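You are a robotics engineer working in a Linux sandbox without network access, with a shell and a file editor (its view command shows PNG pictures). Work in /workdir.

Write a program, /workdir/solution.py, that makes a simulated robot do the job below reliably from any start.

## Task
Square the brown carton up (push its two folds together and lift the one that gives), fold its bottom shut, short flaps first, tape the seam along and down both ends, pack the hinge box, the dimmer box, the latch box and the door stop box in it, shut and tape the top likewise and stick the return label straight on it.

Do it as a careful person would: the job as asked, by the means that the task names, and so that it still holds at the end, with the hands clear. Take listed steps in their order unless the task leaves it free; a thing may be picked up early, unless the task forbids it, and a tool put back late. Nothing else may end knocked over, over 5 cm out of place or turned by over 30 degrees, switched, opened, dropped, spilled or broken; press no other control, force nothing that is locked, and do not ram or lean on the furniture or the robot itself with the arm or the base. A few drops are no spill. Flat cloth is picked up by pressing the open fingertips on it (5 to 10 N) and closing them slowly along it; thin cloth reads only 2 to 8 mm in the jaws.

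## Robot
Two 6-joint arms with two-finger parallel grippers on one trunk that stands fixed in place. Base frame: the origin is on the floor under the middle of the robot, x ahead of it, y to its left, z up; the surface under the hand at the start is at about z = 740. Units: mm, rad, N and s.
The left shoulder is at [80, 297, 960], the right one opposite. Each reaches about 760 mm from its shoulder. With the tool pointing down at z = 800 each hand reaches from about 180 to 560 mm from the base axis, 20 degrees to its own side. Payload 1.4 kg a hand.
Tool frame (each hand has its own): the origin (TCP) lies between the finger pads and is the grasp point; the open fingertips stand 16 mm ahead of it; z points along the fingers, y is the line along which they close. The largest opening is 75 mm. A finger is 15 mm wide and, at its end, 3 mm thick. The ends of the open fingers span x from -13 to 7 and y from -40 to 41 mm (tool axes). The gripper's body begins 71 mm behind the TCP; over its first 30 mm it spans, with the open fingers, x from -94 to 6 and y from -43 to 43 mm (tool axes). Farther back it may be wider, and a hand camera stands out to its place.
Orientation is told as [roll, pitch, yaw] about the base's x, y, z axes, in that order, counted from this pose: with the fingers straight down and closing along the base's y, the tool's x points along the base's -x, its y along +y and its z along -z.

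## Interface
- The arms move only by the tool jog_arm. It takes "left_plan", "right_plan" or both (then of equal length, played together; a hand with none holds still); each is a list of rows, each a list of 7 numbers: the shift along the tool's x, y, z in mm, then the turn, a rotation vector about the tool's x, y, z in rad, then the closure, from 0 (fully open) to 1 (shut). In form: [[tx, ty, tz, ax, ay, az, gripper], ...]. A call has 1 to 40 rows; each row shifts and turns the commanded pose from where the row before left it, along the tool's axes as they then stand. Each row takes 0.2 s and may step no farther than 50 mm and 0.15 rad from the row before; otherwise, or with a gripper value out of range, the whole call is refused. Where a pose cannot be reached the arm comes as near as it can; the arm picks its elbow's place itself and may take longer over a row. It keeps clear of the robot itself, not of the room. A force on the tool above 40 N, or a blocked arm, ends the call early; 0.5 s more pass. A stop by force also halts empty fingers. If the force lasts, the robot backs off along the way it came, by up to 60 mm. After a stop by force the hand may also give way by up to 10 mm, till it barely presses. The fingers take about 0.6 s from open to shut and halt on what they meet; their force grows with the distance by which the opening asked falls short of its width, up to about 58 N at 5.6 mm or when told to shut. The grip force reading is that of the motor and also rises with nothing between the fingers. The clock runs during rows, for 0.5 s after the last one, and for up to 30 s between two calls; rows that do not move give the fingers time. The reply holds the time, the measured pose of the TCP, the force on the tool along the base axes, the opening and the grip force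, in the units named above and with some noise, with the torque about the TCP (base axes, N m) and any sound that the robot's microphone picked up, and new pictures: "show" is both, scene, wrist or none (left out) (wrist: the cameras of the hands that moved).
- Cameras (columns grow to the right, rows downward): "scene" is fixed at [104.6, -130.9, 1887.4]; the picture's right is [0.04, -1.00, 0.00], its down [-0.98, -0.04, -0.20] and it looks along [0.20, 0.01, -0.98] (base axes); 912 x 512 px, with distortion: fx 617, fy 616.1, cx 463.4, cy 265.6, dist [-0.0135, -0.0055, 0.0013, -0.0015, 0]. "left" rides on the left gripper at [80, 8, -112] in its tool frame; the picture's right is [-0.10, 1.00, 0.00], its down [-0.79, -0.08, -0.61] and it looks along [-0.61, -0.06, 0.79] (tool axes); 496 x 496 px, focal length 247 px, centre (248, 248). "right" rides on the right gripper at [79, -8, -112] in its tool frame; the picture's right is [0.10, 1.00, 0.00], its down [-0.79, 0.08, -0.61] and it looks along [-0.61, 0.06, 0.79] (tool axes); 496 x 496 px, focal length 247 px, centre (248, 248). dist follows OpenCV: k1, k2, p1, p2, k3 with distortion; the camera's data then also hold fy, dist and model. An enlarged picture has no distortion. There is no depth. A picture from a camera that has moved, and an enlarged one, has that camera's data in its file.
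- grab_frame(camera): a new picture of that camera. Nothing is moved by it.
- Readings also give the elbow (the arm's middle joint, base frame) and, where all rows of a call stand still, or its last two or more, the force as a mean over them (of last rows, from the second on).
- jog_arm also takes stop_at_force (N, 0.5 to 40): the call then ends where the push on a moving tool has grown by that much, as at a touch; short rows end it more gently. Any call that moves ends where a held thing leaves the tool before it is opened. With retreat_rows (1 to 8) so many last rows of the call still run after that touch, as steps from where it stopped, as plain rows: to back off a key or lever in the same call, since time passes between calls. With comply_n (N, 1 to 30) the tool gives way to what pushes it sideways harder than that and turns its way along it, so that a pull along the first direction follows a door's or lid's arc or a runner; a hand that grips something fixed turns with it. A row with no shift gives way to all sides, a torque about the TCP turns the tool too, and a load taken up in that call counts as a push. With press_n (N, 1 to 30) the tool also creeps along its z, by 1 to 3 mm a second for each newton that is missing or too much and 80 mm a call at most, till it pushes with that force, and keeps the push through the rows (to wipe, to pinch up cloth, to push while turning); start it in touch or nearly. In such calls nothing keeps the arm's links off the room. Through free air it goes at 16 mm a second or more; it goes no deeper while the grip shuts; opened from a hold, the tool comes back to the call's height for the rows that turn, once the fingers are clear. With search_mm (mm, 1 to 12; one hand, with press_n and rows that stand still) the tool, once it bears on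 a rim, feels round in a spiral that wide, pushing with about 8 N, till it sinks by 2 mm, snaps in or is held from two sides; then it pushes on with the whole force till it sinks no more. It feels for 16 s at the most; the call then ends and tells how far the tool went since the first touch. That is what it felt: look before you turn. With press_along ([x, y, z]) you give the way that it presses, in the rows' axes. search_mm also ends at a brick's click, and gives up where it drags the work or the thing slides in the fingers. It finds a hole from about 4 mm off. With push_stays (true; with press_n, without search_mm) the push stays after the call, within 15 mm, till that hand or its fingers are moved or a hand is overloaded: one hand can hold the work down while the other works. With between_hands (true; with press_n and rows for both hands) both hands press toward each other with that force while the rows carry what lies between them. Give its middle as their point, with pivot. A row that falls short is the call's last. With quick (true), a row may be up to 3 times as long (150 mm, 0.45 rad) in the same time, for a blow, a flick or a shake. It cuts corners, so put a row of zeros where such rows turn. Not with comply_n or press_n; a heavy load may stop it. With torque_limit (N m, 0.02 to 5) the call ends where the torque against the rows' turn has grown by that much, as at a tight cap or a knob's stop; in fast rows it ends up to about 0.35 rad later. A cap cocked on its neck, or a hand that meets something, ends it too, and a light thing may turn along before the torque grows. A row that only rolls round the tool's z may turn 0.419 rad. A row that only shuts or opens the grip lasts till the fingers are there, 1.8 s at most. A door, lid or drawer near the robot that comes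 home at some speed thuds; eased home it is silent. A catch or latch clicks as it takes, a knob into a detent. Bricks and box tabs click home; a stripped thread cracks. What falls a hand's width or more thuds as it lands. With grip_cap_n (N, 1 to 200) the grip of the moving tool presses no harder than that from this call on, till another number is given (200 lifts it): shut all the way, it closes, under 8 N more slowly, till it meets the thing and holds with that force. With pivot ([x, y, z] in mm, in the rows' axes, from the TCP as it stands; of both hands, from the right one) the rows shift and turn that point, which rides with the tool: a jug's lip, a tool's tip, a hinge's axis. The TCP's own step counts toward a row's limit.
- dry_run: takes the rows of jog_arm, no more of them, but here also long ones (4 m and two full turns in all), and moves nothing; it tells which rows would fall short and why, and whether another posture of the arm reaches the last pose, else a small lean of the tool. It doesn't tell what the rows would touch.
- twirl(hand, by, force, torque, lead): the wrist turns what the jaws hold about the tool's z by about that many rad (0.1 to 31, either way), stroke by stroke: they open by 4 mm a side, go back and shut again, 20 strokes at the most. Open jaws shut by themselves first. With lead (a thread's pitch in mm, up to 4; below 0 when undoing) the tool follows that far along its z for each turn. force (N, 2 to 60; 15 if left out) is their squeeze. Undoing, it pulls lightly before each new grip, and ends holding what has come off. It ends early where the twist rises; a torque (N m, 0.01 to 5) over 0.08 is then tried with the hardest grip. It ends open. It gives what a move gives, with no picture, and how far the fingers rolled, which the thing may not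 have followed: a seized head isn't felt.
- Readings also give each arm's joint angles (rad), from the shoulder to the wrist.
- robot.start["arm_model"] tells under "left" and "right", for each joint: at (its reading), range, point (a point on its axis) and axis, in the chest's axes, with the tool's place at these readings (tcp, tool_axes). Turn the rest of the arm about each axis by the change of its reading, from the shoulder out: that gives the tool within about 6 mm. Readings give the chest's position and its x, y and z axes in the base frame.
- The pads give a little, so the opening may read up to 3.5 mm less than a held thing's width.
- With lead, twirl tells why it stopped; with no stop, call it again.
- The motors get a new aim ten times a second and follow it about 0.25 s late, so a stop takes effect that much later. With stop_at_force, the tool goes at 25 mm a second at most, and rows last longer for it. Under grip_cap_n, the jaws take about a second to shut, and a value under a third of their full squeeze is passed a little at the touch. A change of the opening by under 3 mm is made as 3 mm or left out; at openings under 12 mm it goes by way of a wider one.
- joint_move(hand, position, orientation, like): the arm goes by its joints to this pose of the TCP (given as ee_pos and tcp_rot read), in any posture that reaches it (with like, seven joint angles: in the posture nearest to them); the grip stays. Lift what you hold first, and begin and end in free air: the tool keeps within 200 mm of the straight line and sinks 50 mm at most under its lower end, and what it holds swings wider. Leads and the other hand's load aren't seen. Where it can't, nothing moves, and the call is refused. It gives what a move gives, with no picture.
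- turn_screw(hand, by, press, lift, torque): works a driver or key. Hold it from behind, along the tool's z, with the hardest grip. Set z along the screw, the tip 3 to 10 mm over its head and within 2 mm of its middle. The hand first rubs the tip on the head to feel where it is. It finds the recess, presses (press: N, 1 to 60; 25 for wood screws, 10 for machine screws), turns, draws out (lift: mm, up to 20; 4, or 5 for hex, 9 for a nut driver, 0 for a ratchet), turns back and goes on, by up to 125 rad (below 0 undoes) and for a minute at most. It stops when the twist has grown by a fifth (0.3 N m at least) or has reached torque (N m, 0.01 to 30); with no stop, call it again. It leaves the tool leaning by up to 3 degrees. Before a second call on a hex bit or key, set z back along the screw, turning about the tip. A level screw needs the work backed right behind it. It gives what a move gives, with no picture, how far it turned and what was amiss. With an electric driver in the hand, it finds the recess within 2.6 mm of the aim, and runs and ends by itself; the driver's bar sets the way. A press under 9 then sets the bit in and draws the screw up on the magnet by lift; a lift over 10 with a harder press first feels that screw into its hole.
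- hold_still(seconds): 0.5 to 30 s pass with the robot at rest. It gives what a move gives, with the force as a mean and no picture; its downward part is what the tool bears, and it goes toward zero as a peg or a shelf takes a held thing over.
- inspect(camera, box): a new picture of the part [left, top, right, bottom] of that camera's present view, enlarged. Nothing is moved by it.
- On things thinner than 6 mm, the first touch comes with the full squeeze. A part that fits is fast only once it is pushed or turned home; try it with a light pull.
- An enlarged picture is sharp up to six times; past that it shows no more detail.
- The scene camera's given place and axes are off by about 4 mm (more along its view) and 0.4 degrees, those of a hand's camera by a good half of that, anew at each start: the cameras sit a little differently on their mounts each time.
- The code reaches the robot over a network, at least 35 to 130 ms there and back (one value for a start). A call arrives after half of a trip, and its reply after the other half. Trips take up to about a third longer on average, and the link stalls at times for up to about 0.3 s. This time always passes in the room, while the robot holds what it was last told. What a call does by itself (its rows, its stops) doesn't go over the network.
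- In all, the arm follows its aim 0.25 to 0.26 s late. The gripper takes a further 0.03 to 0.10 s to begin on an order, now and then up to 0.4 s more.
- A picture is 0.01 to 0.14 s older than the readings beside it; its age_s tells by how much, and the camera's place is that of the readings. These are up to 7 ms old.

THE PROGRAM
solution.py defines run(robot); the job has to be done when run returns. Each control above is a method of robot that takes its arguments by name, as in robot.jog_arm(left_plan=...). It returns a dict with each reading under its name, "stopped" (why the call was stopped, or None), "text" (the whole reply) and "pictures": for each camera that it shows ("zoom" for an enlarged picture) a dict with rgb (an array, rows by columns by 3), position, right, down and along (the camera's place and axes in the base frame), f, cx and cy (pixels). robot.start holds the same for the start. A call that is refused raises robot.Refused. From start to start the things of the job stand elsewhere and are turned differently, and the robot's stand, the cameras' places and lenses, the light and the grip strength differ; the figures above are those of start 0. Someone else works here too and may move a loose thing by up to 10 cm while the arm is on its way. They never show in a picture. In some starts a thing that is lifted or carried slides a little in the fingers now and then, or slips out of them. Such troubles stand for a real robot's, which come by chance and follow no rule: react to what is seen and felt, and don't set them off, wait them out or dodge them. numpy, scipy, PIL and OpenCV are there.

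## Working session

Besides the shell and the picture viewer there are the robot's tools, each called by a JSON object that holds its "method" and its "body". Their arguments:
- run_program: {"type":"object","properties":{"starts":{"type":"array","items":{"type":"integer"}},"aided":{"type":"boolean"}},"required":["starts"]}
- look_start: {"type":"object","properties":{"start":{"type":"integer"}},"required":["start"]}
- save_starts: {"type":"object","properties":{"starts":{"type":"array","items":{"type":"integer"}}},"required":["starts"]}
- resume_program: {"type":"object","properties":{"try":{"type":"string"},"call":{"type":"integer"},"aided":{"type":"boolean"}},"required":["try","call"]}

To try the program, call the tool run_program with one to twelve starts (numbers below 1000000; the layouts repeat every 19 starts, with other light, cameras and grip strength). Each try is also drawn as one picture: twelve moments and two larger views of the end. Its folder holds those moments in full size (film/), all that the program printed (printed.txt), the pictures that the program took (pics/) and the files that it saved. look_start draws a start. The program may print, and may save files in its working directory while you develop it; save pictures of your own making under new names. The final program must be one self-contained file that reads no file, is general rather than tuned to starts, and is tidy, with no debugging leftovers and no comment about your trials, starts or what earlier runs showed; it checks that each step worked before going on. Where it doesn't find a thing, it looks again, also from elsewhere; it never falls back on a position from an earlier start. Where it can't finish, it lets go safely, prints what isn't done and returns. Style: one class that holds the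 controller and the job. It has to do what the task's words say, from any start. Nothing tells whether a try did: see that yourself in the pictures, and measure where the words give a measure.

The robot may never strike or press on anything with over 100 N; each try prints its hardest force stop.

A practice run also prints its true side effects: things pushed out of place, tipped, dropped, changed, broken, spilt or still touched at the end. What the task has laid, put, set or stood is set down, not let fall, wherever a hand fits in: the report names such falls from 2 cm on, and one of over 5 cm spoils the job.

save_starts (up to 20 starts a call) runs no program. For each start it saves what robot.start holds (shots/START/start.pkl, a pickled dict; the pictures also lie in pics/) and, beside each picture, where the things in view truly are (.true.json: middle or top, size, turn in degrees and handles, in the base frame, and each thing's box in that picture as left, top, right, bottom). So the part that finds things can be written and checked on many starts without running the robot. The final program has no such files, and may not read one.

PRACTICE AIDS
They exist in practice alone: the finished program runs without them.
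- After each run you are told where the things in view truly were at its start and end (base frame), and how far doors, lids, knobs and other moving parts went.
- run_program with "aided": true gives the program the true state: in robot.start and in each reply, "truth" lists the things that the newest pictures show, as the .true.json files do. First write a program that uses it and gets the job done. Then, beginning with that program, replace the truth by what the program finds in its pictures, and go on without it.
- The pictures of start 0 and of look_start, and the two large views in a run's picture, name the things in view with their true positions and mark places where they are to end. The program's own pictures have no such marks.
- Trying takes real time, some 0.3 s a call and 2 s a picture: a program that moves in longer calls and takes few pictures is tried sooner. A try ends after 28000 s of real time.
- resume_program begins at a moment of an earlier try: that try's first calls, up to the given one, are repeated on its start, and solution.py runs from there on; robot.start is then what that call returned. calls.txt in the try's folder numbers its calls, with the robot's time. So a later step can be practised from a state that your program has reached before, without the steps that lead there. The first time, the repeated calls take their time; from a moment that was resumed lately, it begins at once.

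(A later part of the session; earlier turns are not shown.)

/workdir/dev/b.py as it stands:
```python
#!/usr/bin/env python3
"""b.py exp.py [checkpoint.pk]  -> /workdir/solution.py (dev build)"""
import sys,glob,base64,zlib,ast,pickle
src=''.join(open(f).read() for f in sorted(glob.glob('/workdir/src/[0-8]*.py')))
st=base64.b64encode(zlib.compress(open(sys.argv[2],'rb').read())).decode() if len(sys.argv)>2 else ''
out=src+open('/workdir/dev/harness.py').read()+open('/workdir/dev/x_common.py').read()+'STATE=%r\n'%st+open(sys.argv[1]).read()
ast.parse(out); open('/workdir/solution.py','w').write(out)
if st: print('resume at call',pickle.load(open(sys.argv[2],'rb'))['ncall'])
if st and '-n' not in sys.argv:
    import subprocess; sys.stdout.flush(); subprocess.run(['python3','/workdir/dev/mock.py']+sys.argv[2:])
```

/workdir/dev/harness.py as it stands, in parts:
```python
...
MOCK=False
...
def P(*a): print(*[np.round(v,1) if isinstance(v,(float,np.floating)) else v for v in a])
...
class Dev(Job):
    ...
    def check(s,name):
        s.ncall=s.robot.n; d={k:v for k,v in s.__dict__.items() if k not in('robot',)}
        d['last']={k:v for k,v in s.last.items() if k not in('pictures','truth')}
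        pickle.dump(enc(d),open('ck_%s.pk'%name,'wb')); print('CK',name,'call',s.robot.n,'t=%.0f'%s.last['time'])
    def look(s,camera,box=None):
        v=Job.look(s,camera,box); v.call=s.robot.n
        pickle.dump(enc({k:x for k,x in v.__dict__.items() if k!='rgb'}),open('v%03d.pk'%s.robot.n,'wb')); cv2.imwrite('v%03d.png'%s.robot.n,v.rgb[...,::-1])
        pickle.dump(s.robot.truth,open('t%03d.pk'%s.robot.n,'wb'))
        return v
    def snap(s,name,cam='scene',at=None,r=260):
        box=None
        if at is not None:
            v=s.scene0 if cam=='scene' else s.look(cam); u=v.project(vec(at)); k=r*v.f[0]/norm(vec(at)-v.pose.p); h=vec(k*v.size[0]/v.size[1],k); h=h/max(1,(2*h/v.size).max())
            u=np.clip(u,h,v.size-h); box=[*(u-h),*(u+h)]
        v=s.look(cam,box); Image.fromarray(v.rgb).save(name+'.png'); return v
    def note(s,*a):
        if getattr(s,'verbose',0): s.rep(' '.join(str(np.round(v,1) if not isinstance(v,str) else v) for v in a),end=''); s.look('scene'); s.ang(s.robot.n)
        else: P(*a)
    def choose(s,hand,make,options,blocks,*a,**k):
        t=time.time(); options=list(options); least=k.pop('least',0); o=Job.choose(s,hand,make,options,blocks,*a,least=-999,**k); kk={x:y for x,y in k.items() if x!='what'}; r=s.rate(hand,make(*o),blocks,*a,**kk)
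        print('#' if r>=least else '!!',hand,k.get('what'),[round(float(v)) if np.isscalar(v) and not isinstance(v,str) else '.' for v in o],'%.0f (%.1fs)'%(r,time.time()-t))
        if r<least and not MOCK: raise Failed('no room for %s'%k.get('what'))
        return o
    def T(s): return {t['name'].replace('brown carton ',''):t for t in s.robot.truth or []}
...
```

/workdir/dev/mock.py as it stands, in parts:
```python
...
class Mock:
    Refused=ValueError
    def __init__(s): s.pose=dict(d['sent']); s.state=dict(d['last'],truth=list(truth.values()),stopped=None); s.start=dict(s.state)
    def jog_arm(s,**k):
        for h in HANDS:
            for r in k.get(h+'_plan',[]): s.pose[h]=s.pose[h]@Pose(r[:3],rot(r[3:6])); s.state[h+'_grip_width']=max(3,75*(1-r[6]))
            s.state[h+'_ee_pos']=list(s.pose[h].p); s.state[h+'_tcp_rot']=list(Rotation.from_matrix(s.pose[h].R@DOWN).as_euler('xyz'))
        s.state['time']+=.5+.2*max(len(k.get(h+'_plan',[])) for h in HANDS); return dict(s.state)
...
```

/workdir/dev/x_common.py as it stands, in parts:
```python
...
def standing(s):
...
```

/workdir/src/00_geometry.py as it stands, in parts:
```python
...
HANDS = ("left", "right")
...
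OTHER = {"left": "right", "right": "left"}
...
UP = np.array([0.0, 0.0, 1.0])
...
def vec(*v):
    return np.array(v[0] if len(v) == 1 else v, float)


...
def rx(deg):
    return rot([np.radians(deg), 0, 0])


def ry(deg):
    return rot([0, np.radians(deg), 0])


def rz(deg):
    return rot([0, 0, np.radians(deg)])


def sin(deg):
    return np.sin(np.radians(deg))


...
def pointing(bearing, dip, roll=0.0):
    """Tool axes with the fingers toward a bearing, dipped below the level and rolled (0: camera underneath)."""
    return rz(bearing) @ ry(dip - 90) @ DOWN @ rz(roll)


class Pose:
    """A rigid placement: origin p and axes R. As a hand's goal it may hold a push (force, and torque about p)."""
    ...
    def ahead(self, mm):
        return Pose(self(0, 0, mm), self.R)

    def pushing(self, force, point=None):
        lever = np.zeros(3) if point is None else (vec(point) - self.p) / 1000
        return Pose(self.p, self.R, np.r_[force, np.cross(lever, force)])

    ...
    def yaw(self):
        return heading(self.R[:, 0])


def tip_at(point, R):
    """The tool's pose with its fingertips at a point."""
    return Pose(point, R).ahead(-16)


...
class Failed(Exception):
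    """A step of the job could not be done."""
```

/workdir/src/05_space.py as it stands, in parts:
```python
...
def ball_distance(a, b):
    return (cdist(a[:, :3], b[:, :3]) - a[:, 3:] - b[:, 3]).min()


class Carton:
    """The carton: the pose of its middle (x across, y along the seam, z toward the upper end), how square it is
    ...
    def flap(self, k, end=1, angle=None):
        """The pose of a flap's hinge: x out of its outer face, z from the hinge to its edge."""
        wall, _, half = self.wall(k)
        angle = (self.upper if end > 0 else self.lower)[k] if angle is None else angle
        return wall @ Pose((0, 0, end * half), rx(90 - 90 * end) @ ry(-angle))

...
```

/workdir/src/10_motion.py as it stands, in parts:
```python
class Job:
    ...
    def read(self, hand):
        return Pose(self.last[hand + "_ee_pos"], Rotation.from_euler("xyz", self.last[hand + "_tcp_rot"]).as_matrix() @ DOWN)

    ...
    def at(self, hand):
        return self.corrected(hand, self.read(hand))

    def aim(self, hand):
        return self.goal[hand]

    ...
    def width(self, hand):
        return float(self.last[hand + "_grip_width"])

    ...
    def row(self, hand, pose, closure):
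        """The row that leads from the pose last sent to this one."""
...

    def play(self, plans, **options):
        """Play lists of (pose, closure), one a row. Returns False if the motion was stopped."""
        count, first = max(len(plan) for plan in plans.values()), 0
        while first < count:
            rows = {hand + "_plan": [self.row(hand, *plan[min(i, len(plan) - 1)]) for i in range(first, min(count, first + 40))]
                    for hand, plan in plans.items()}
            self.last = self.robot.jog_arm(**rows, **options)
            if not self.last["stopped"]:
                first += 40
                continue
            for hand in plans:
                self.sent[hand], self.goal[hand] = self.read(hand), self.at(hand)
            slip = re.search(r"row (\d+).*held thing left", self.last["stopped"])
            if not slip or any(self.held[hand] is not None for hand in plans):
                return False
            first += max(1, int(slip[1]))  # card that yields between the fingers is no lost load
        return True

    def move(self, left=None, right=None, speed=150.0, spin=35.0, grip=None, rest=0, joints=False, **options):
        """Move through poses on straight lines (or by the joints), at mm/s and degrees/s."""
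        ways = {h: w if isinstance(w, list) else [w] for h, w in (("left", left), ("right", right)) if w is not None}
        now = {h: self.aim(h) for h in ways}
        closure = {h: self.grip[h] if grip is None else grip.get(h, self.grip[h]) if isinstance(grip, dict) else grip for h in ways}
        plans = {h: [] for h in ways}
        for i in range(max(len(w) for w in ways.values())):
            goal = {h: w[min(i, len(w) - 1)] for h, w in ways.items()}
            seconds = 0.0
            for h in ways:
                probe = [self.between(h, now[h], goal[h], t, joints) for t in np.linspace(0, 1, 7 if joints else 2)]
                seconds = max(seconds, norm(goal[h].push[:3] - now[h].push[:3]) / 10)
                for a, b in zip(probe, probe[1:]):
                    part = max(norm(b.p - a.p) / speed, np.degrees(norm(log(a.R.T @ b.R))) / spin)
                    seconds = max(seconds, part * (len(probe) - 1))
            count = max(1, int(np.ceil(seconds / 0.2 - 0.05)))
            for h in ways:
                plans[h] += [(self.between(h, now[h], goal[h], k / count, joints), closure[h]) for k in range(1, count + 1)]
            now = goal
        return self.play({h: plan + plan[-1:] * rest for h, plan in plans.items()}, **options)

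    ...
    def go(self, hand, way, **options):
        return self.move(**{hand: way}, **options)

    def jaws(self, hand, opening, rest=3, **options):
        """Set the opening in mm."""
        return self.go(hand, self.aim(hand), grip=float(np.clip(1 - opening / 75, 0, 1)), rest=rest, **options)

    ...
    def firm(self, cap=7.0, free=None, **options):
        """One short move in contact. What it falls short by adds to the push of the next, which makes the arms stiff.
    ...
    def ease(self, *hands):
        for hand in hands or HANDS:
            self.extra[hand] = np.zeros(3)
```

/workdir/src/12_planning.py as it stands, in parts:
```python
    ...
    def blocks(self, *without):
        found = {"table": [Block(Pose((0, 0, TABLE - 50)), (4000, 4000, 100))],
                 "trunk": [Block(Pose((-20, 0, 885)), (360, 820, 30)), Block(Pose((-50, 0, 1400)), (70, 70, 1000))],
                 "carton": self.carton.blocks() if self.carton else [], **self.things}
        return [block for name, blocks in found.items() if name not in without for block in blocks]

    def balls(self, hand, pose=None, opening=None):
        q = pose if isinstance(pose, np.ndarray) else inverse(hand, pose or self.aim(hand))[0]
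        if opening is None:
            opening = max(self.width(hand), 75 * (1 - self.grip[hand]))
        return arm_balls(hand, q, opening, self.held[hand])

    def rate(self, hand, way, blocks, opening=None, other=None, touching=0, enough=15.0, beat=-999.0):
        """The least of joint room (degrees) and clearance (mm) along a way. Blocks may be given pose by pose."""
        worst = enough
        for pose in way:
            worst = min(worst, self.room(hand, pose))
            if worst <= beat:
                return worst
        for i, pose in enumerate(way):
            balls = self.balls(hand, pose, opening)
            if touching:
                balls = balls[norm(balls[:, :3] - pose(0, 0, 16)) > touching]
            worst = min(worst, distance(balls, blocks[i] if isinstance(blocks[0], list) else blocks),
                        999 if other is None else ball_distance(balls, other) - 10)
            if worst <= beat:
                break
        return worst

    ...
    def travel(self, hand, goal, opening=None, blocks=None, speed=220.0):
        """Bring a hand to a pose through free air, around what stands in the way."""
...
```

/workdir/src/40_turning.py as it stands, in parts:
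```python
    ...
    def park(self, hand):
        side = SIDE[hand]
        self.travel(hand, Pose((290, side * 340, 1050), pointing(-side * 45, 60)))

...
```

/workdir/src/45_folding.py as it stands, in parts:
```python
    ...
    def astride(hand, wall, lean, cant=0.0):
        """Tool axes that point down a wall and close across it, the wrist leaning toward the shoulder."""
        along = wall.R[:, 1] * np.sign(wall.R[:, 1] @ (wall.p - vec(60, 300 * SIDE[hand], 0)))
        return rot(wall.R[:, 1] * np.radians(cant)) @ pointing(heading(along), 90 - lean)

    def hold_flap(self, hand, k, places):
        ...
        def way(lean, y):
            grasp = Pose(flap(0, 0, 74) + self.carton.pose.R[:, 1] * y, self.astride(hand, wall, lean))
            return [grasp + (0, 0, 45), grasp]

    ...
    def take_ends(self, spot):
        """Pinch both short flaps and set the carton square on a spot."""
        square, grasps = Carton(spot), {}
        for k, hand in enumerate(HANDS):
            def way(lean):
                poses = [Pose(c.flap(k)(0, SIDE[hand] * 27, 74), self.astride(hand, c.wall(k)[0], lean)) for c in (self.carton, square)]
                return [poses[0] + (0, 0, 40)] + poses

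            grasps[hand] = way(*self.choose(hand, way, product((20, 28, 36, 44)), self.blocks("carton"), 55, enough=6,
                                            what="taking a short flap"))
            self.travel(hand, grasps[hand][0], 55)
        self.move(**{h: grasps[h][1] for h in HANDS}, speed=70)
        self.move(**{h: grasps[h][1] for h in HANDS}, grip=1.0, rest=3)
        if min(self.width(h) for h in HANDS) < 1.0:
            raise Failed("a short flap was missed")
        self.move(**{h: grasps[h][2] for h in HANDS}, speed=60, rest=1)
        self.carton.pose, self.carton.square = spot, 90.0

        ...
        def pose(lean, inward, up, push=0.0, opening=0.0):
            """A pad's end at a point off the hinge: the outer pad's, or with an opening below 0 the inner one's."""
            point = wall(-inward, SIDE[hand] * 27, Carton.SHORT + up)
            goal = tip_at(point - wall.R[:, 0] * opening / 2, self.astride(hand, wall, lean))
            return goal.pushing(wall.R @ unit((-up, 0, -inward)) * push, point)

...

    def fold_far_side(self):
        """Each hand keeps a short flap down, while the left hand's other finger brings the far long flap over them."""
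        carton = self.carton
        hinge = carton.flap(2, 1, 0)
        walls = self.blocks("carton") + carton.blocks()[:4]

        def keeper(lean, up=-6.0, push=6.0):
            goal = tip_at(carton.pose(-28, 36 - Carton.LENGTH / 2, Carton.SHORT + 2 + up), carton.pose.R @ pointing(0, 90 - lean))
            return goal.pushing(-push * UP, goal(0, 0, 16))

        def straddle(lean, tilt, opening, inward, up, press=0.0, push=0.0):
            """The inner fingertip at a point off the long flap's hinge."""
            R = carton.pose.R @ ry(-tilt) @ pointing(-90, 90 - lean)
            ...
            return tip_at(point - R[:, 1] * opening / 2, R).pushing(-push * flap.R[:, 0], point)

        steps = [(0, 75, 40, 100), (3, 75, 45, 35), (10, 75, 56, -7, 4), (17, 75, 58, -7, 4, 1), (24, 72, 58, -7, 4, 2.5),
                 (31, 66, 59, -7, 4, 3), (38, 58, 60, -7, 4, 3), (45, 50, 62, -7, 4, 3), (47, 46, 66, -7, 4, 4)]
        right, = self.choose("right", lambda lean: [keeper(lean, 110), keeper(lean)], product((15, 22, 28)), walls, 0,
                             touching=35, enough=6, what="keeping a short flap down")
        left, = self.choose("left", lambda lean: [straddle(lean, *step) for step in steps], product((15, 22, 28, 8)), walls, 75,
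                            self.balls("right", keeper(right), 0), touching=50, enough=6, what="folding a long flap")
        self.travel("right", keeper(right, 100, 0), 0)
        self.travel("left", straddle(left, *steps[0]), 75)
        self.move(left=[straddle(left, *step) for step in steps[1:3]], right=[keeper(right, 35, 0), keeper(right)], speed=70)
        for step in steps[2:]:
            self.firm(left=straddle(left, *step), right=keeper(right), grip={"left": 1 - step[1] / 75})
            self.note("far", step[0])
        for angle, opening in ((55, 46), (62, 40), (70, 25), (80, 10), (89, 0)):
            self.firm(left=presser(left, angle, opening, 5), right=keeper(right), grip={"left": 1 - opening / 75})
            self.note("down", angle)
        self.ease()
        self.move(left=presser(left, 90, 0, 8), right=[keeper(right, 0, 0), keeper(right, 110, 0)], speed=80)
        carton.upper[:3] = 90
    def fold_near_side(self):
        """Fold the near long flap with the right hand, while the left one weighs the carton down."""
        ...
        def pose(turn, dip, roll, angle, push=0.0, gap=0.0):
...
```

```bash
cd /workdir && python3 - <<'EOF'
p='/workdir/src/10_motion.py'; s=open(p).read()
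a=s.index("    def play("); b=s.index("    def move(")
s=s[:a]+'''    def play(self, plans, **options):
        """Play lists of (pose, closure), one a row. Returns False if the motion was stopped or fell short."""
        count, first = max(len(plan) for plan in plans.values()), 0
        while first < count:
            rows, passed = {hand: [] for hand in plans}, {hand: [] for hand in plans}
            for (hand, plan), i in product(plans.items(), range(first, min(count, first + 40))):
                rows[hand].append(self.row(hand, *plan[min(i, len(plan) - 1)]))
                passed[hand].append((self.sent[hand], self.goal[hand]))
            self.last = self.robot.jog_arm(**{hand + "_plan": rows[hand] for hand in plans}, **options)
            short = dict(re.findall(r"(left|right) hand out of reach[^:]*: row (\\d+)", self.last["text"]))
            if not self.last["stopped"] and not short:
                first += 40
                continue
            for hand in plans:
                if self.last["stopped"] or hand in short:
                    self.sent[hand], self.goal[hand] = self.read(hand), self.at(hand)
                else:
                    self.sent[hand], self.goal[hand] = passed[hand][int(short[OTHER[hand]]) - 1]
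            slip = re.search(r"row (\\d+).*held thing left", self.last["stopped"] or "")
            if not slip or any(self.held[hand] is not None for hand in plans):
                return False
            first += max(1, int(slip[1]))  # card that yields between the fingers is no lost load
        return True

'''+s[b:]
open(p,'w').write(s)
p='/workdir/src/12_planning.py'; s=open(p).read()
s=s.replace("ball_distance(balls, other) - 10","ball_distance(balls, other) - 18")
s+='''
    def travel_both(self, **goals):
        """Bring both hands to their (pose, opening), in an order in which neither is in the other's way."""
        gaps = {h: ball_distance(self.balls(h, *goals[h]), self.balls(OTHER[h])) for h in HANDS}
        first = max(HANDS, key=gaps.get)
        if gaps[first] < 35:
            self.park(OTHER[first])
        for hand in (first, OTHER[first]):
            self.travel(hand, *goals[hand])
'''
open(p,'w').write(s)
p='/workdir/src/45_folding.py'; s=open(p).read()
s=s.replace('''        self.travel("right", keeper(right, 100, 0), 0)
        self.travel("left", straddle(left, *steps[0]), 75)
        self.move(left=[straddle(left, *step) for step in steps[1:3]], right=[keeper(right, 35, 0), keeper(right)], speed=70)
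''','''        self.travel_both(left=(straddle(left, *steps[0]), 75), right=(keeper(right, 100, 0), 0))
        self.move(left=[straddle(left, *steps[1]), straddle(left, 8, 75, 54, 10)], right=[keeper(right, 35, 0), keeper(right, 6, 0)], speed=70)
        self.move(left=straddle(left, *steps[2]), right=keeper(right), speed=40)
''')
s=s.replace('''            self.travel(hand, grasps[hand][0], 55)
''','''        self.travel_both(**{h: (grasps[h][0], 55) for h in HANDS})
''')
open(p,'w').write(s)
p='/workdir/dev/mock.py'; s=open(p).read()
s=s.replace("stopped=None)","stopped=None,text='')"); open(p,'w').write(s)
p='/workdir/dev/harness.py'; s=open(p).read()
s=s.replace("            return r\n        return g","            if 'out of reach' in r['text']: print('  [%d] SHORT'%s.n,r['text'].split('out of reach')[1][:140])\n            return r\n        return g").replace("[:900]","[:1500]"); open(p,'w').write(s)
EOF
cat > dev/e11.py <<'EOF'
def run(robot):
    s=Dev(robot); s.look('scene'); c=s.carton; s.verbose=1
    if not MOCK: standing(s); c.square=90; P(c.pose.p,c.pose.yaw())
    s.fold_far_side(); s.check('far')
    if MOCK or s.T()['back bottom flap']['now']>70: s.fold_near_side(); s.snap('shut',at=c.pose.p); s.check('shut')
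EOF
python3 dev/b.py dev/e11.py runs/037_start8/ck_shifted.pk
```

```text
resume at call 145
# right keeping a short flap down [22] 6 (0.0s)
# left folding a long flap [22] 6 (0.0s)
# right folding a long flap [30, 45, 25] 7 (0.0s)
mock: 30 s
```

{"method": "resume_program", "body": {"try": "037_start8", "call": 145, "aided": true}}

```text
start 8: the program ran to its end; ended at 193 s after 31 calls; force stops 0; side effects: returns back bottom is still touched; picture: runs/040_start8/film.png
truly, at the start (base frame, mm): brown carton middle [353.0, 120.0, 742.0], turned -89.0 degrees; hinge box middle [352.0, 436.0, 754.0], turned -103.0 degrees; brown carton inside top [308.0, 119.0, 828.0], turned -89.0 degrees; dimmer box middle [543.0, 418.0, 759.0], turned -9.0 degrees; latch box middle [405.0, 316.0, 756.0], turned 115.0 degrees; door stop box middle [550.0, 297.0, 757.0], turned -1.0 degrees; return label middle [464.0, -403.0, 815.0], turned -89.0 degrees; brown carton back bottom flap middle [262.0, -52.0, 752.0], turned to 0.0 degrees (shut 90.0, open 0.0); brown carton back wall middle [356.0, -50.0, 752.0], turned to 178.0 degrees (shut 90.0, open 0.0); brown carton front bottom flap middle [259.0, 118.0, 742.0], turned to 0.0 degrees (shut 90.0, open 0.0); brown carton left bottom flap middle [262.0, 153.0, 749.0], turned to 0.0 degrees (shut 90.0, open 0.0); brown carton back top flap middle [450.0, -48.0, 752.0], turned to 0.0 degrees (shut 90.0, open 0.0); brown carton left wall middle [352.0, 155.0, 749.0], turned to 2.0 degrees (shut 90.0, open 0.0); brown carton front top flap middle [447.0, 122.0, 742.0], turned to 0.0 degrees (shut 90.0, open 0.0); brown carton left top flap middle [442.0, 157.0, 749.0], turned to 0.0 degrees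 (shut 90.0, open 0.0); red tape gun middle [379.0, -271.0, 769.0], turned 3.0 degrees
truly, at the end (base frame, mm): brown carton middle [306.0, -97.0, 876.0], turned -54.0 degrees; hinge box middle [352.0, 436.0, 754.0], turned -103.0 degrees; brown carton inside top [376.0, -46.0, 921.0], turned -54.0 degrees; dimmer box middle [543.0, 418.0, 759.0], turned -9.0 degrees; latch box middle [405.0, 316.0, 756.0], turned 115.0 degrees; door stop box middle [550.0, 297.0, 757.0], turned -1.0 degrees; return label middle [464.0, -403.0, 815.0], turned -89.0 degrees; brown carton back bottom flap middle [444.0, 6.0, 970.0], turned to 1.9 degrees (shut 90.0, open 0.0); brown carton left bottom flap middle [329.0, 20.0, 932.0], turned to 78.4 degrees (shut 90.0, open 0.0); brown carton back wall middle [445.0, 7.0, 876.0], turned to 89.2 degrees (shut 90.0, open 0.0); brown carton right bottom flap middle [422.0, -110.0, 933.0], turned to 76.9 degrees (shut 90.0, open 0.0); brown carton left wall middle [304.0, 54.0, 876.0], turned to 90.8 degrees (shut 90.0, open 0.0); brown carton front bottom flap middle [306.0, -97.0, 970.0], turned to -0.6 degrees (shut 90.0, open 0.0); brown carton right wall middle [447.0, -143.0, 876.0], turned to 90.8 degrees (shut 90.0, open 0.0); brown carton back top flap middle [445.0, 7.0, 783.0], turned to 0.6 degrees (shut 90.0, open 0.0); brown carton left top flap middle [304.0, 54.0, 787.0], turned to -0.0 degrees (shut 90.0, open 0.0)
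truly, parts that move: brown carton back bottom flap turns from 90 (shut) to 0 (open) degrees: 0 at the start, -5.8 to 19.7 on the way, 1.9 at the end; brown carton back wall turns from 90 (shut) to 0 (open) degrees: 178 at the start, 88.5 to 178 on the way, 89.2 at the end; brown carton front bottom flap turns from 90 (shut) to 0 (open) degrees: 0 at the start, -0.6 to 0 on the way, -0.6 at the end; brown carton left bottom flap turns from 90 (shut) to 0 (open) degrees: 0 at the start, 0 to 104.5 on the way, 78.4 at the end; brown carton back top flap turns from 90 (shut) to 0 (open) degrees: 0 at the start, -1.8 to 1.1 on the way, 0.6 at the end; brown carton left wall turns from 90 (shut) to 0 (open) degrees: 2 at the start, 2 to 91.5 on the way, 90.8 at the end; brown carton front top flap turns from 90 (shut) to 0 (open) degrees: 0 at the start, -0.2 to 4.4 on the way, 4.4 at the end; brown carton left top flap turns from 90 (shut) to 0 (open) degrees: 0 at the start, 0 to 0 on the way, -0 at the end
[418.5 -18.5 876. ] 34.9
# right keeping a short flap down [22] 6 (0.0s)
# left folding a long flap [22] 6 (0.0s)
far 10 |l e(3,0,6) P(0,0,-4) w75 |r e(-3,-2,-6) P(0,0,-6) w0   153 Bbf=-5 lbf=89 lw=87 rbf=108 (344,-66,876) -55.0
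far 17 |l e(2,-1,0) P(-1,-1,-5) w75 |r e(-6,-3,-8) P(0,0,-5) w0   155 ftf=2 lbf=96 lw=87 rbf=110 (341,-68,876) -55.0
far 24 |l e(-5,-2,-5) P(-2,-1,-6) w72 |r e(-8,-4,-7) P(0,0,-4) w0   157 Bbf=7 lbf=101 lw=87 rbf=110 (337,-72,876) -54.0
far 31 |l e(-5,0,-7) P(-2,-1,-6) w66 |r e(-8,-3,-7) P(0,0,-3) w0   159 Bbf=12 lbf=104 lw=87 rbf=108 (333,-78,876) -51.0
far 38 |l e(-1,3,-3) P(-2,-1,-5) w58 |r e(-5,-4,-5) P(1,0,-2) w0   161 Bbf=13 ftf=4 lbf=100 lw=87 rbf=105 (327,-88,876) -49.0
far 45 |l e(1,1,2) P(-2,-1,-5) w50 |r e(-3,-2,-1) P(1,1,-2) w0   163 Bbf=16 lbf=93 lw=87 rbf=99 (319,-97,876) -48.0
far 47 |l e(2,-1,5) P(-2,-1,-6) w44 |r e(-1,0,-1) P(1,1,-2) w0   165 Bbf=19 lbf=89 lw=87 rbf=98 (316,-102,876) -48.0
down 55 |l e(-17,-6,-13) P(-2,-2,-4) w47 |r e(2,0,0) P(1,1,-1) w0   167 Bbf=6 lbf=88 lw=87 rbf=96 (315,-121,876) -42.0
down 62 |l e(-8,-2,-8) P(0,0,-3) w40 |r e(3,1,1) P(1,1,-1) w0   169 Bbf=3 lbf=88 lw=87 rbf=95 (316,-123,876) -41.0
down 70 |l e(-3,0,-4) P(1,0,-2) w25 |r e(4,1,1) P(1,1,-1) w0   171 Bbf=2 lbf=78 lw=87 rbf=95 (317,-121,876) -41.0
down 80 |l e(4,3,-1) P(2,1,-2) w10 |r e(4,3,1) P(1,0,-1) w0   173 lbf=78 lw=90 rbf=94 (322,-111,876) -46.0
down 89 |l e(6,3,7) P(2,1,-2) w3 |r e(1,2,1) P(0,0,-1) w0   175 Bbf=2 lbf=78 lw=91 rbf=96 (310,-99,876) -53.0
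CK far call 176 t=193
```

```bash
cd /workdir && python3 - <<'EOF'
p='/workdir/src/45_folding.py'; s=open(p).read()
a=s.index("    def fold_far_side(")
s=s[:a]+'''    def keel(self, x, y, up, bearing, cant=0.0):
        """The shut fingers with their long back edge level over the carton, its tip at x, y."""
        R = self.carton.pose.R @ rz(bearing) @ rx(cant) @ pointing(0, 43, 180)
        return Pose(self.carton.pose(x, y, Carton.HALF[2] + up) - R @ vec(-13, 0, 16), R)

    def fold_side(self, k, other):
        """Pinch a long flap and turn it in; then free the inner finger and press it shut with the outer one."""
        carton, side = self.carton, 1 - 2 * (k % 2)

        def pose(lean, y, angle, tilt=None, opening=0.0):
            tilt = angle if tilt is None else tilt
            R = carton.pose.R @ ry(-side * tilt) @ pointing(-90, 90 - lean)
            point = carton.flap(k, 1, angle)(4 * sin(angle - tilt), side * y, 62)
            return tip_at(point - side * R[:, 1] * opening / 2, R), point

        steps = [(50, 47, 20), (54, 40, 38), (60, 25, 38), (68, 10, 38), (78, 0, 30), (88, 0, 20)]

        def way(*option):
            return [pose(*option, 0)[0] + 40 * UP] + [pose(*option, *step)[0] for step in [(0,), (25,), (47,)] + steps[:3]]

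        option = self.choose("left", way, product((45, 35, 55, 25), (90, 100)), self.blocks("carton"), 38, other, enough=6,
                             what="folding a long flap")
        above, grasp = way(*option)[:2]
        self.travel("left", above, 50)
        self.go("left", grasp, speed=70)
        self.jaws("left", 0, grip_cap_n=200)
        if self.width("left") < 1.0:
            raise Failed("a long flap was missed")
        yield
        hinge = carton.flap(k)(0, side * option[1], 0)
        self.go("left", [pose(*option, a)[0].pushing(-3 * UP, hinge) for a in (8, 16, 24, 32, 40, 47)], speed=60, spin=25)
        self.note("turned")
        for i, step in enumerate(steps):
            goal, point = pose(*option, *step)
            self.firm(left=goal.pushing(-5 * UP, point), grip=1 - step[2] / 75, cap=3)
            self.note("down", step[0])
            if i == 2:
                yield
        self.ease()
        carton.upper[k] = 44

    def fold_sides(self):
        cant, = self.choose("right", lambda cant: [self.keel(-22, 52, up, 90, cant) for up in (100, -8)], product((0, -8, -14)),
                            self.blocks("carton") + self.carton.blocks()[6:8], 0, enough=4, least=-8, what="the short flaps")
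        keel = self.keel(-22, 52, -9, 90, cant)
        work = self.fold_side(2, self.balls("right", keel, 0))
        next(work)
        self.travel("right", keel + 110 * UP, 0)
        self.go("right", keel + 15 * UP, speed=70)
        for _ in range(2):
            self.firm(right=keel.pushing(-3 * UP, keel(-50, 0, -20)))
            self.note("keel")
        next(work)
        self.go("right", [keel + 15 * UP, keel + 110 * UP - 60 * self.carton.pose.R[:, 1]])
        next(work, None)
        self.park("right")
        self.go("left", self.aim("left").ahead(0) + 80 * UP, speed=70)
        self.note("rel")
        for _ in self.fold_side(3, None):
            pass
        self.go("left", self.aim("left").ahead(0) + 80 * UP, speed=70)
        self.note("rel")
'''
open(p,'w').write(s)
EOF
cat > dev/e11.py <<'EOF'
def run(robot):
    s=Dev(robot); s.look('scene'); c=s.carton; s.verbose=1
    if not MOCK: standing(s); c.square=90; P(c.pose.p,c.pose.yaw())
    s.fold_sides(); s.snap('shut',at=c.pose.p); s.check('shut')
EOF
python3 dev/b.py dev/e11.py runs/037_start8/ck_shifted.pk
```

```text
resume at call 145
Traceback (most recent call last):
  File "/workdir/dev/mock.py", line 22, in <module>
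    with contextlib.redirect_stdout(o): run(m)
                                        ~~~^^^
  File "<string>", line 1015, in run
  File "<string>", line 876, in fold_sides
TypeError: unsupported operand type(s) for -: 'Pose' and 'float'

# right the short flaps [-8] -0 (0.0s)
# left folding a long flap [45, 90] 6 (0.0s)
  !! room right -0.4 call 150
mock: 18 s
```

```bash
cd /workdir && ls src dev runs | head -120 && wc -l src/* && cat src/45_folding.py && cat dev/e11.py
```

```text
dev:
b.py
b.sh
ba.py
ba2.py
ba3.py
base.py
e1.py
e10.py
e11.py
e12.py
e2.py
e3.py
e4.py
e5.py
e6.py
e7.py
e8.py
e9.py
harness.py
kin.py
lib.py
mock.py
mont.py
tools.py
x_common.py

runs:
002_start6
003_start6
004_start6
005_start6
005_start8
006_start18
006_start2
006_start8
007_start8
008_start8
009_start8
010_start8
011_start8
012_start8
013_start8
014_start8
015_start8
016_start8
017_start8
018_start8
019_start8
020_start8
021_start8
022_start8
023_start8
024_start8
025_start8
026_start8
027_start8
028_start8
029_start8
030_start8
031_start8
032_start8
033_start8
034_start8
035_start8
036_start8
037_start8
038_start8
039_start8
040_start8

src:
00_geometry.py
05_space.py
10_motion.py
12_planning.py
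20_calibration.py
40_turning.py
45_folding.py
  214 src/00_geometry.py
   87 src/05_space.py
  160 src/10_motion.py
  112 src/12_planning.py
  128 src/20_calibration.py
   40 src/40_turning.py
  143 src/45_folding.py
  884 total

    # ---- flaps

    @staticmethod
    def astride(hand, wall, lean, cant=0.0):
        """Tool axes that point down a wall and close across it, the wrist leaning toward the shoulder."""
        along = wall.R[:, 1] * np.sign(wall.R[:, 1] @ (wall.p - vec(60, 300 * SIDE[hand], 0)))
        return rot(wall.R[:, 1] * np.radians(cant)) @ pointing(heading(along), 90 - lean)

    def hold_flap(self, hand, k, places):
        """Pinch a standing flap at one of these places along the seam."""
        wall, flap = self.carton.wall(k)[0], self.carton.flap(k)

        def way(lean, y):
            grasp = Pose(flap(0, 0, 74) + self.carton.pose.R[:, 1] * y, self.astride(hand, wall, lean))
            return [grasp + (0, 0, 45), grasp]

        option = self.choose(hand, way, product((20, 30, 38, 10), places), self.blocks(), 50, enough=8, what="holding a flap")
        above, grasp = way(*option)
        self.travel(hand, above, 50)
        self.go(hand, grasp, speed=70)
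        self.jaws(hand, 0)
        if self.width(hand) < 1.0:
            raise Failed("the flap was missed")

    def let_go(self, hand, opening=40, rise=50):
        self.jaws(hand, opening, rest=1)
        self.go(hand, self.aim(hand) + (0, 0, rise), speed=100)

    def take_ends(self, spot):
        """Pinch both short flaps and set the carton square on a spot."""
        square, grasps = Carton(spot), {}
        for k, hand in enumerate(HANDS):
            def way(lean):
                poses = [Pose(c.flap(k)(0, SIDE[hand] * 27, 74), self.astride(hand, c.wall(k)[0], lean)) for c in (self.carton, square)]
                return [poses[0] + (0, 0, 40)] + poses

            grasps[hand] = way(*self.choose(hand, way, product((20, 28, 36, 44)), self.blocks("carton"), 55, enough=6,
                                            what="taking a short flap"))
        self.travel_both(**{h: (grasps[h][0], 55) for h in HANDS})
        self.move(**{h: grasps[h][1] for h in HANDS}, speed=70)
        self.move(**{h: grasps[h][1] for h in HANDS}, grip=1.0, rest=3)
        if min(self.width(h) for h in HANDS) < 1.0:
            raise Failed("a short flap was missed")
        self.move(**{h: grasps[h][2] for h in HANDS}, speed=60, rest=1)
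        self.carton.pose, self.carton.square = spot, 90.0

    def tuck(self, hand, k, tight):
        """Push a pinched short flap in and press it against its wall, so that it springs back no farther than shut."""
        wall = self.carton.wall(k)[0]

        def pose(lean, inward, up, push=0.0, opening=0.0):
            """A pad's end at a point off the hinge: the outer pad's, or with an opening below 0 the inner one's."""
            point = wall(-inward, SIDE[hand] * 27, Carton.SHORT + up)
            goal = tip_at(point - wall.R[:, 0] * opening / 2, self.astride(hand, wall, lean))
            return goal.pushing(wall.R @ unit((-up, 0, -inward)) * push, point)

        def way(lean):
            return [pose(lean, 46, 58, 0, -62), pose(lean, 46, 5, 3.5, -62), pose(lean, 42, -22, 3.5, -62), pose(lean, 2, -24)]

        blocks = self.blocks("carton") + self.carton.blocks()[6:8]
        lean, = self.choose(hand, way, product((10, 18, 26, 32)), blocks, 62, self.balls(OTHER[hand]), enough=5, least=-8,
                            what="folding a short flap")
        other = OTHER[hand]
        hold = Pose(self.aim(other).p, self.aim(other).R)
        for angle in (5, 12, 20, 30, 42, 55, 70, 85, 100, 114):
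            opening = min(4 + angle, 36)
            goal = pose(lean, 60 * sin(angle), 60 * cos(angle), min(4.0, angle / 4), opening)
            self.firm(**{hand: goal, other: hold.pushing(-goal.push[:3] * (1, 1, 0) - 5 * UP)}, free={other: UP},
                      grip={hand: 1 - opening / 75})
            self.note("push", angle)
        self.ease()
        above, level, deep, pinch = way(lean)
        self.move(**{hand: [pose(lean, 48, 60, 0, 62), above, level, deep], other: hold}, speed=90, grip={hand: 1 - 62 / 75})
        self.note("deep")
        self.play({hand: [(deep.toward(pinch, t), 1 - (62 - 50 * t) / 75) for t in np.linspace(0.2, 1 if tight else .7, 5)]})
        self.note("tuck")
        if tight:
            self.jaws(hand, 0, rest=4, grip_cap_n=25)
        self.carton.upper[k] = 90

    def keel(self, x, y, up, bearing, cant=0.0):
        """The shut fingers with their long back edge level over the carton, its tip at x, y."""
        R = self.carton.pose.R @ rz(bearing) @ rx(cant) @ pointing(0, 43, 180)
        return Pose(self.carton.pose(x, y, Carton.HALF[2] + up) - R @ vec(-13, 0, 16), R)

    def fold_side(self, k, other):
        """Pinch a long flap and turn it in; then free the inner finger and press it shut with the outer one."""
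        carton, side = self.carton, 1 - 2 * (k % 2)

        def pose(lean, y, angle, tilt=None, opening=0.0):
            tilt = angle if tilt is None else tilt
            R = carton.pose.R @ ry(-side * tilt) @ pointing(-90, 90 - lean)
            point = carton.flap(k, 1, angle)(4 * sin(angle - tilt), side * y, 62)
            return tip_at(point - side * R[:, 1] * opening / 2, R), point

        steps = [(50, 47, 20), (54, 40, 38), (60, 25, 38), (68, 10, 38), (78, 0, 30), (88, 0, 20)]

        def way(*option):
            return [pose(*option, 0)[0] + 40 * UP] + [pose(*option, *step)[0] for step in [(0,), (25,), (47,)] + steps[:3]]

        option = self.choose("left", way, product((45, 35, 55, 25), (90, 100)), self.blocks("carton"), 38, other, enough=6,
                             what="folding a long flap")
        above, grasp = way(*option)[:2]
        self.travel("left", above, 50)
        self.go("left", grasp, speed=70)
        self.jaws("left", 0, grip_cap_n=200)
        if self.width("left") < 1.0:
            raise Failed("a long flap was missed")
        yield
        hinge = carton.flap(k)(0, side * option[1], 0)
        self.go("left", [pose(*option, a)[0].pushing(-3 * UP, hinge) for a in (8, 16, 24, 32, 40, 47)], speed=60, spin=25)
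        self.note("turned")
        for i, step in enumerate(steps):
            goal, point = pose(*option, *step)
            self.firm(left=goal.pushing(-5 * UP, point), grip=1 - step[2] / 75, cap=3)
            self.note("down", step[0])
            if i == 2:
                yield
        self.ease()
        carton.upper[k] = 44

    def fold_sides(self):
        cant, = self.choose("right", lambda cant: [self.keel(-22, 52, up, 90, cant) for up in (100, -8)], product((0, -8, -14)),
                            self.blocks("carton") + self.carton.blocks()[6:8], 0, enough=4, least=-8, what="the short flaps")
        keel = self.keel(-22, 52, -9, 90, cant)
        work = self.fold_side(2, self.balls("right", keel, 0))
        next(work)
        self.travel("right", keel + 110 * UP, 0)
        self.go("right", keel + 15 * UP, speed=70)
        for _ in range(2):
            self.firm(right=keel.pushing(-3 * UP, keel(-50, 0, -20)))
            self.note("keel")
        next(work)
        self.go("right", [keel + 15 * UP, keel + 110 * UP - 60 * self.carton.pose.R[:, 1]])
        next(work, None)
        self.park("right")
        self.go("left", self.aim("left").ahead(0) + 80 * UP, speed=70)
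        self.note("rel")
        for _ in self.fold_side(3, None):
            pass
        self.go("left", self.aim("left").ahead(0) + 80 * UP, speed=70)
        self.note("rel")
def run(robot):
    s=Dev(robot); s.look('scene'); c=s.carton; s.verbose=1
    if not MOCK: standing(s); c.square=90; P(c.pose.p,c.pose.yaw())
    s.fold_sides(); s.snap('shut',at=c.pose.p); s.check('shut')
```

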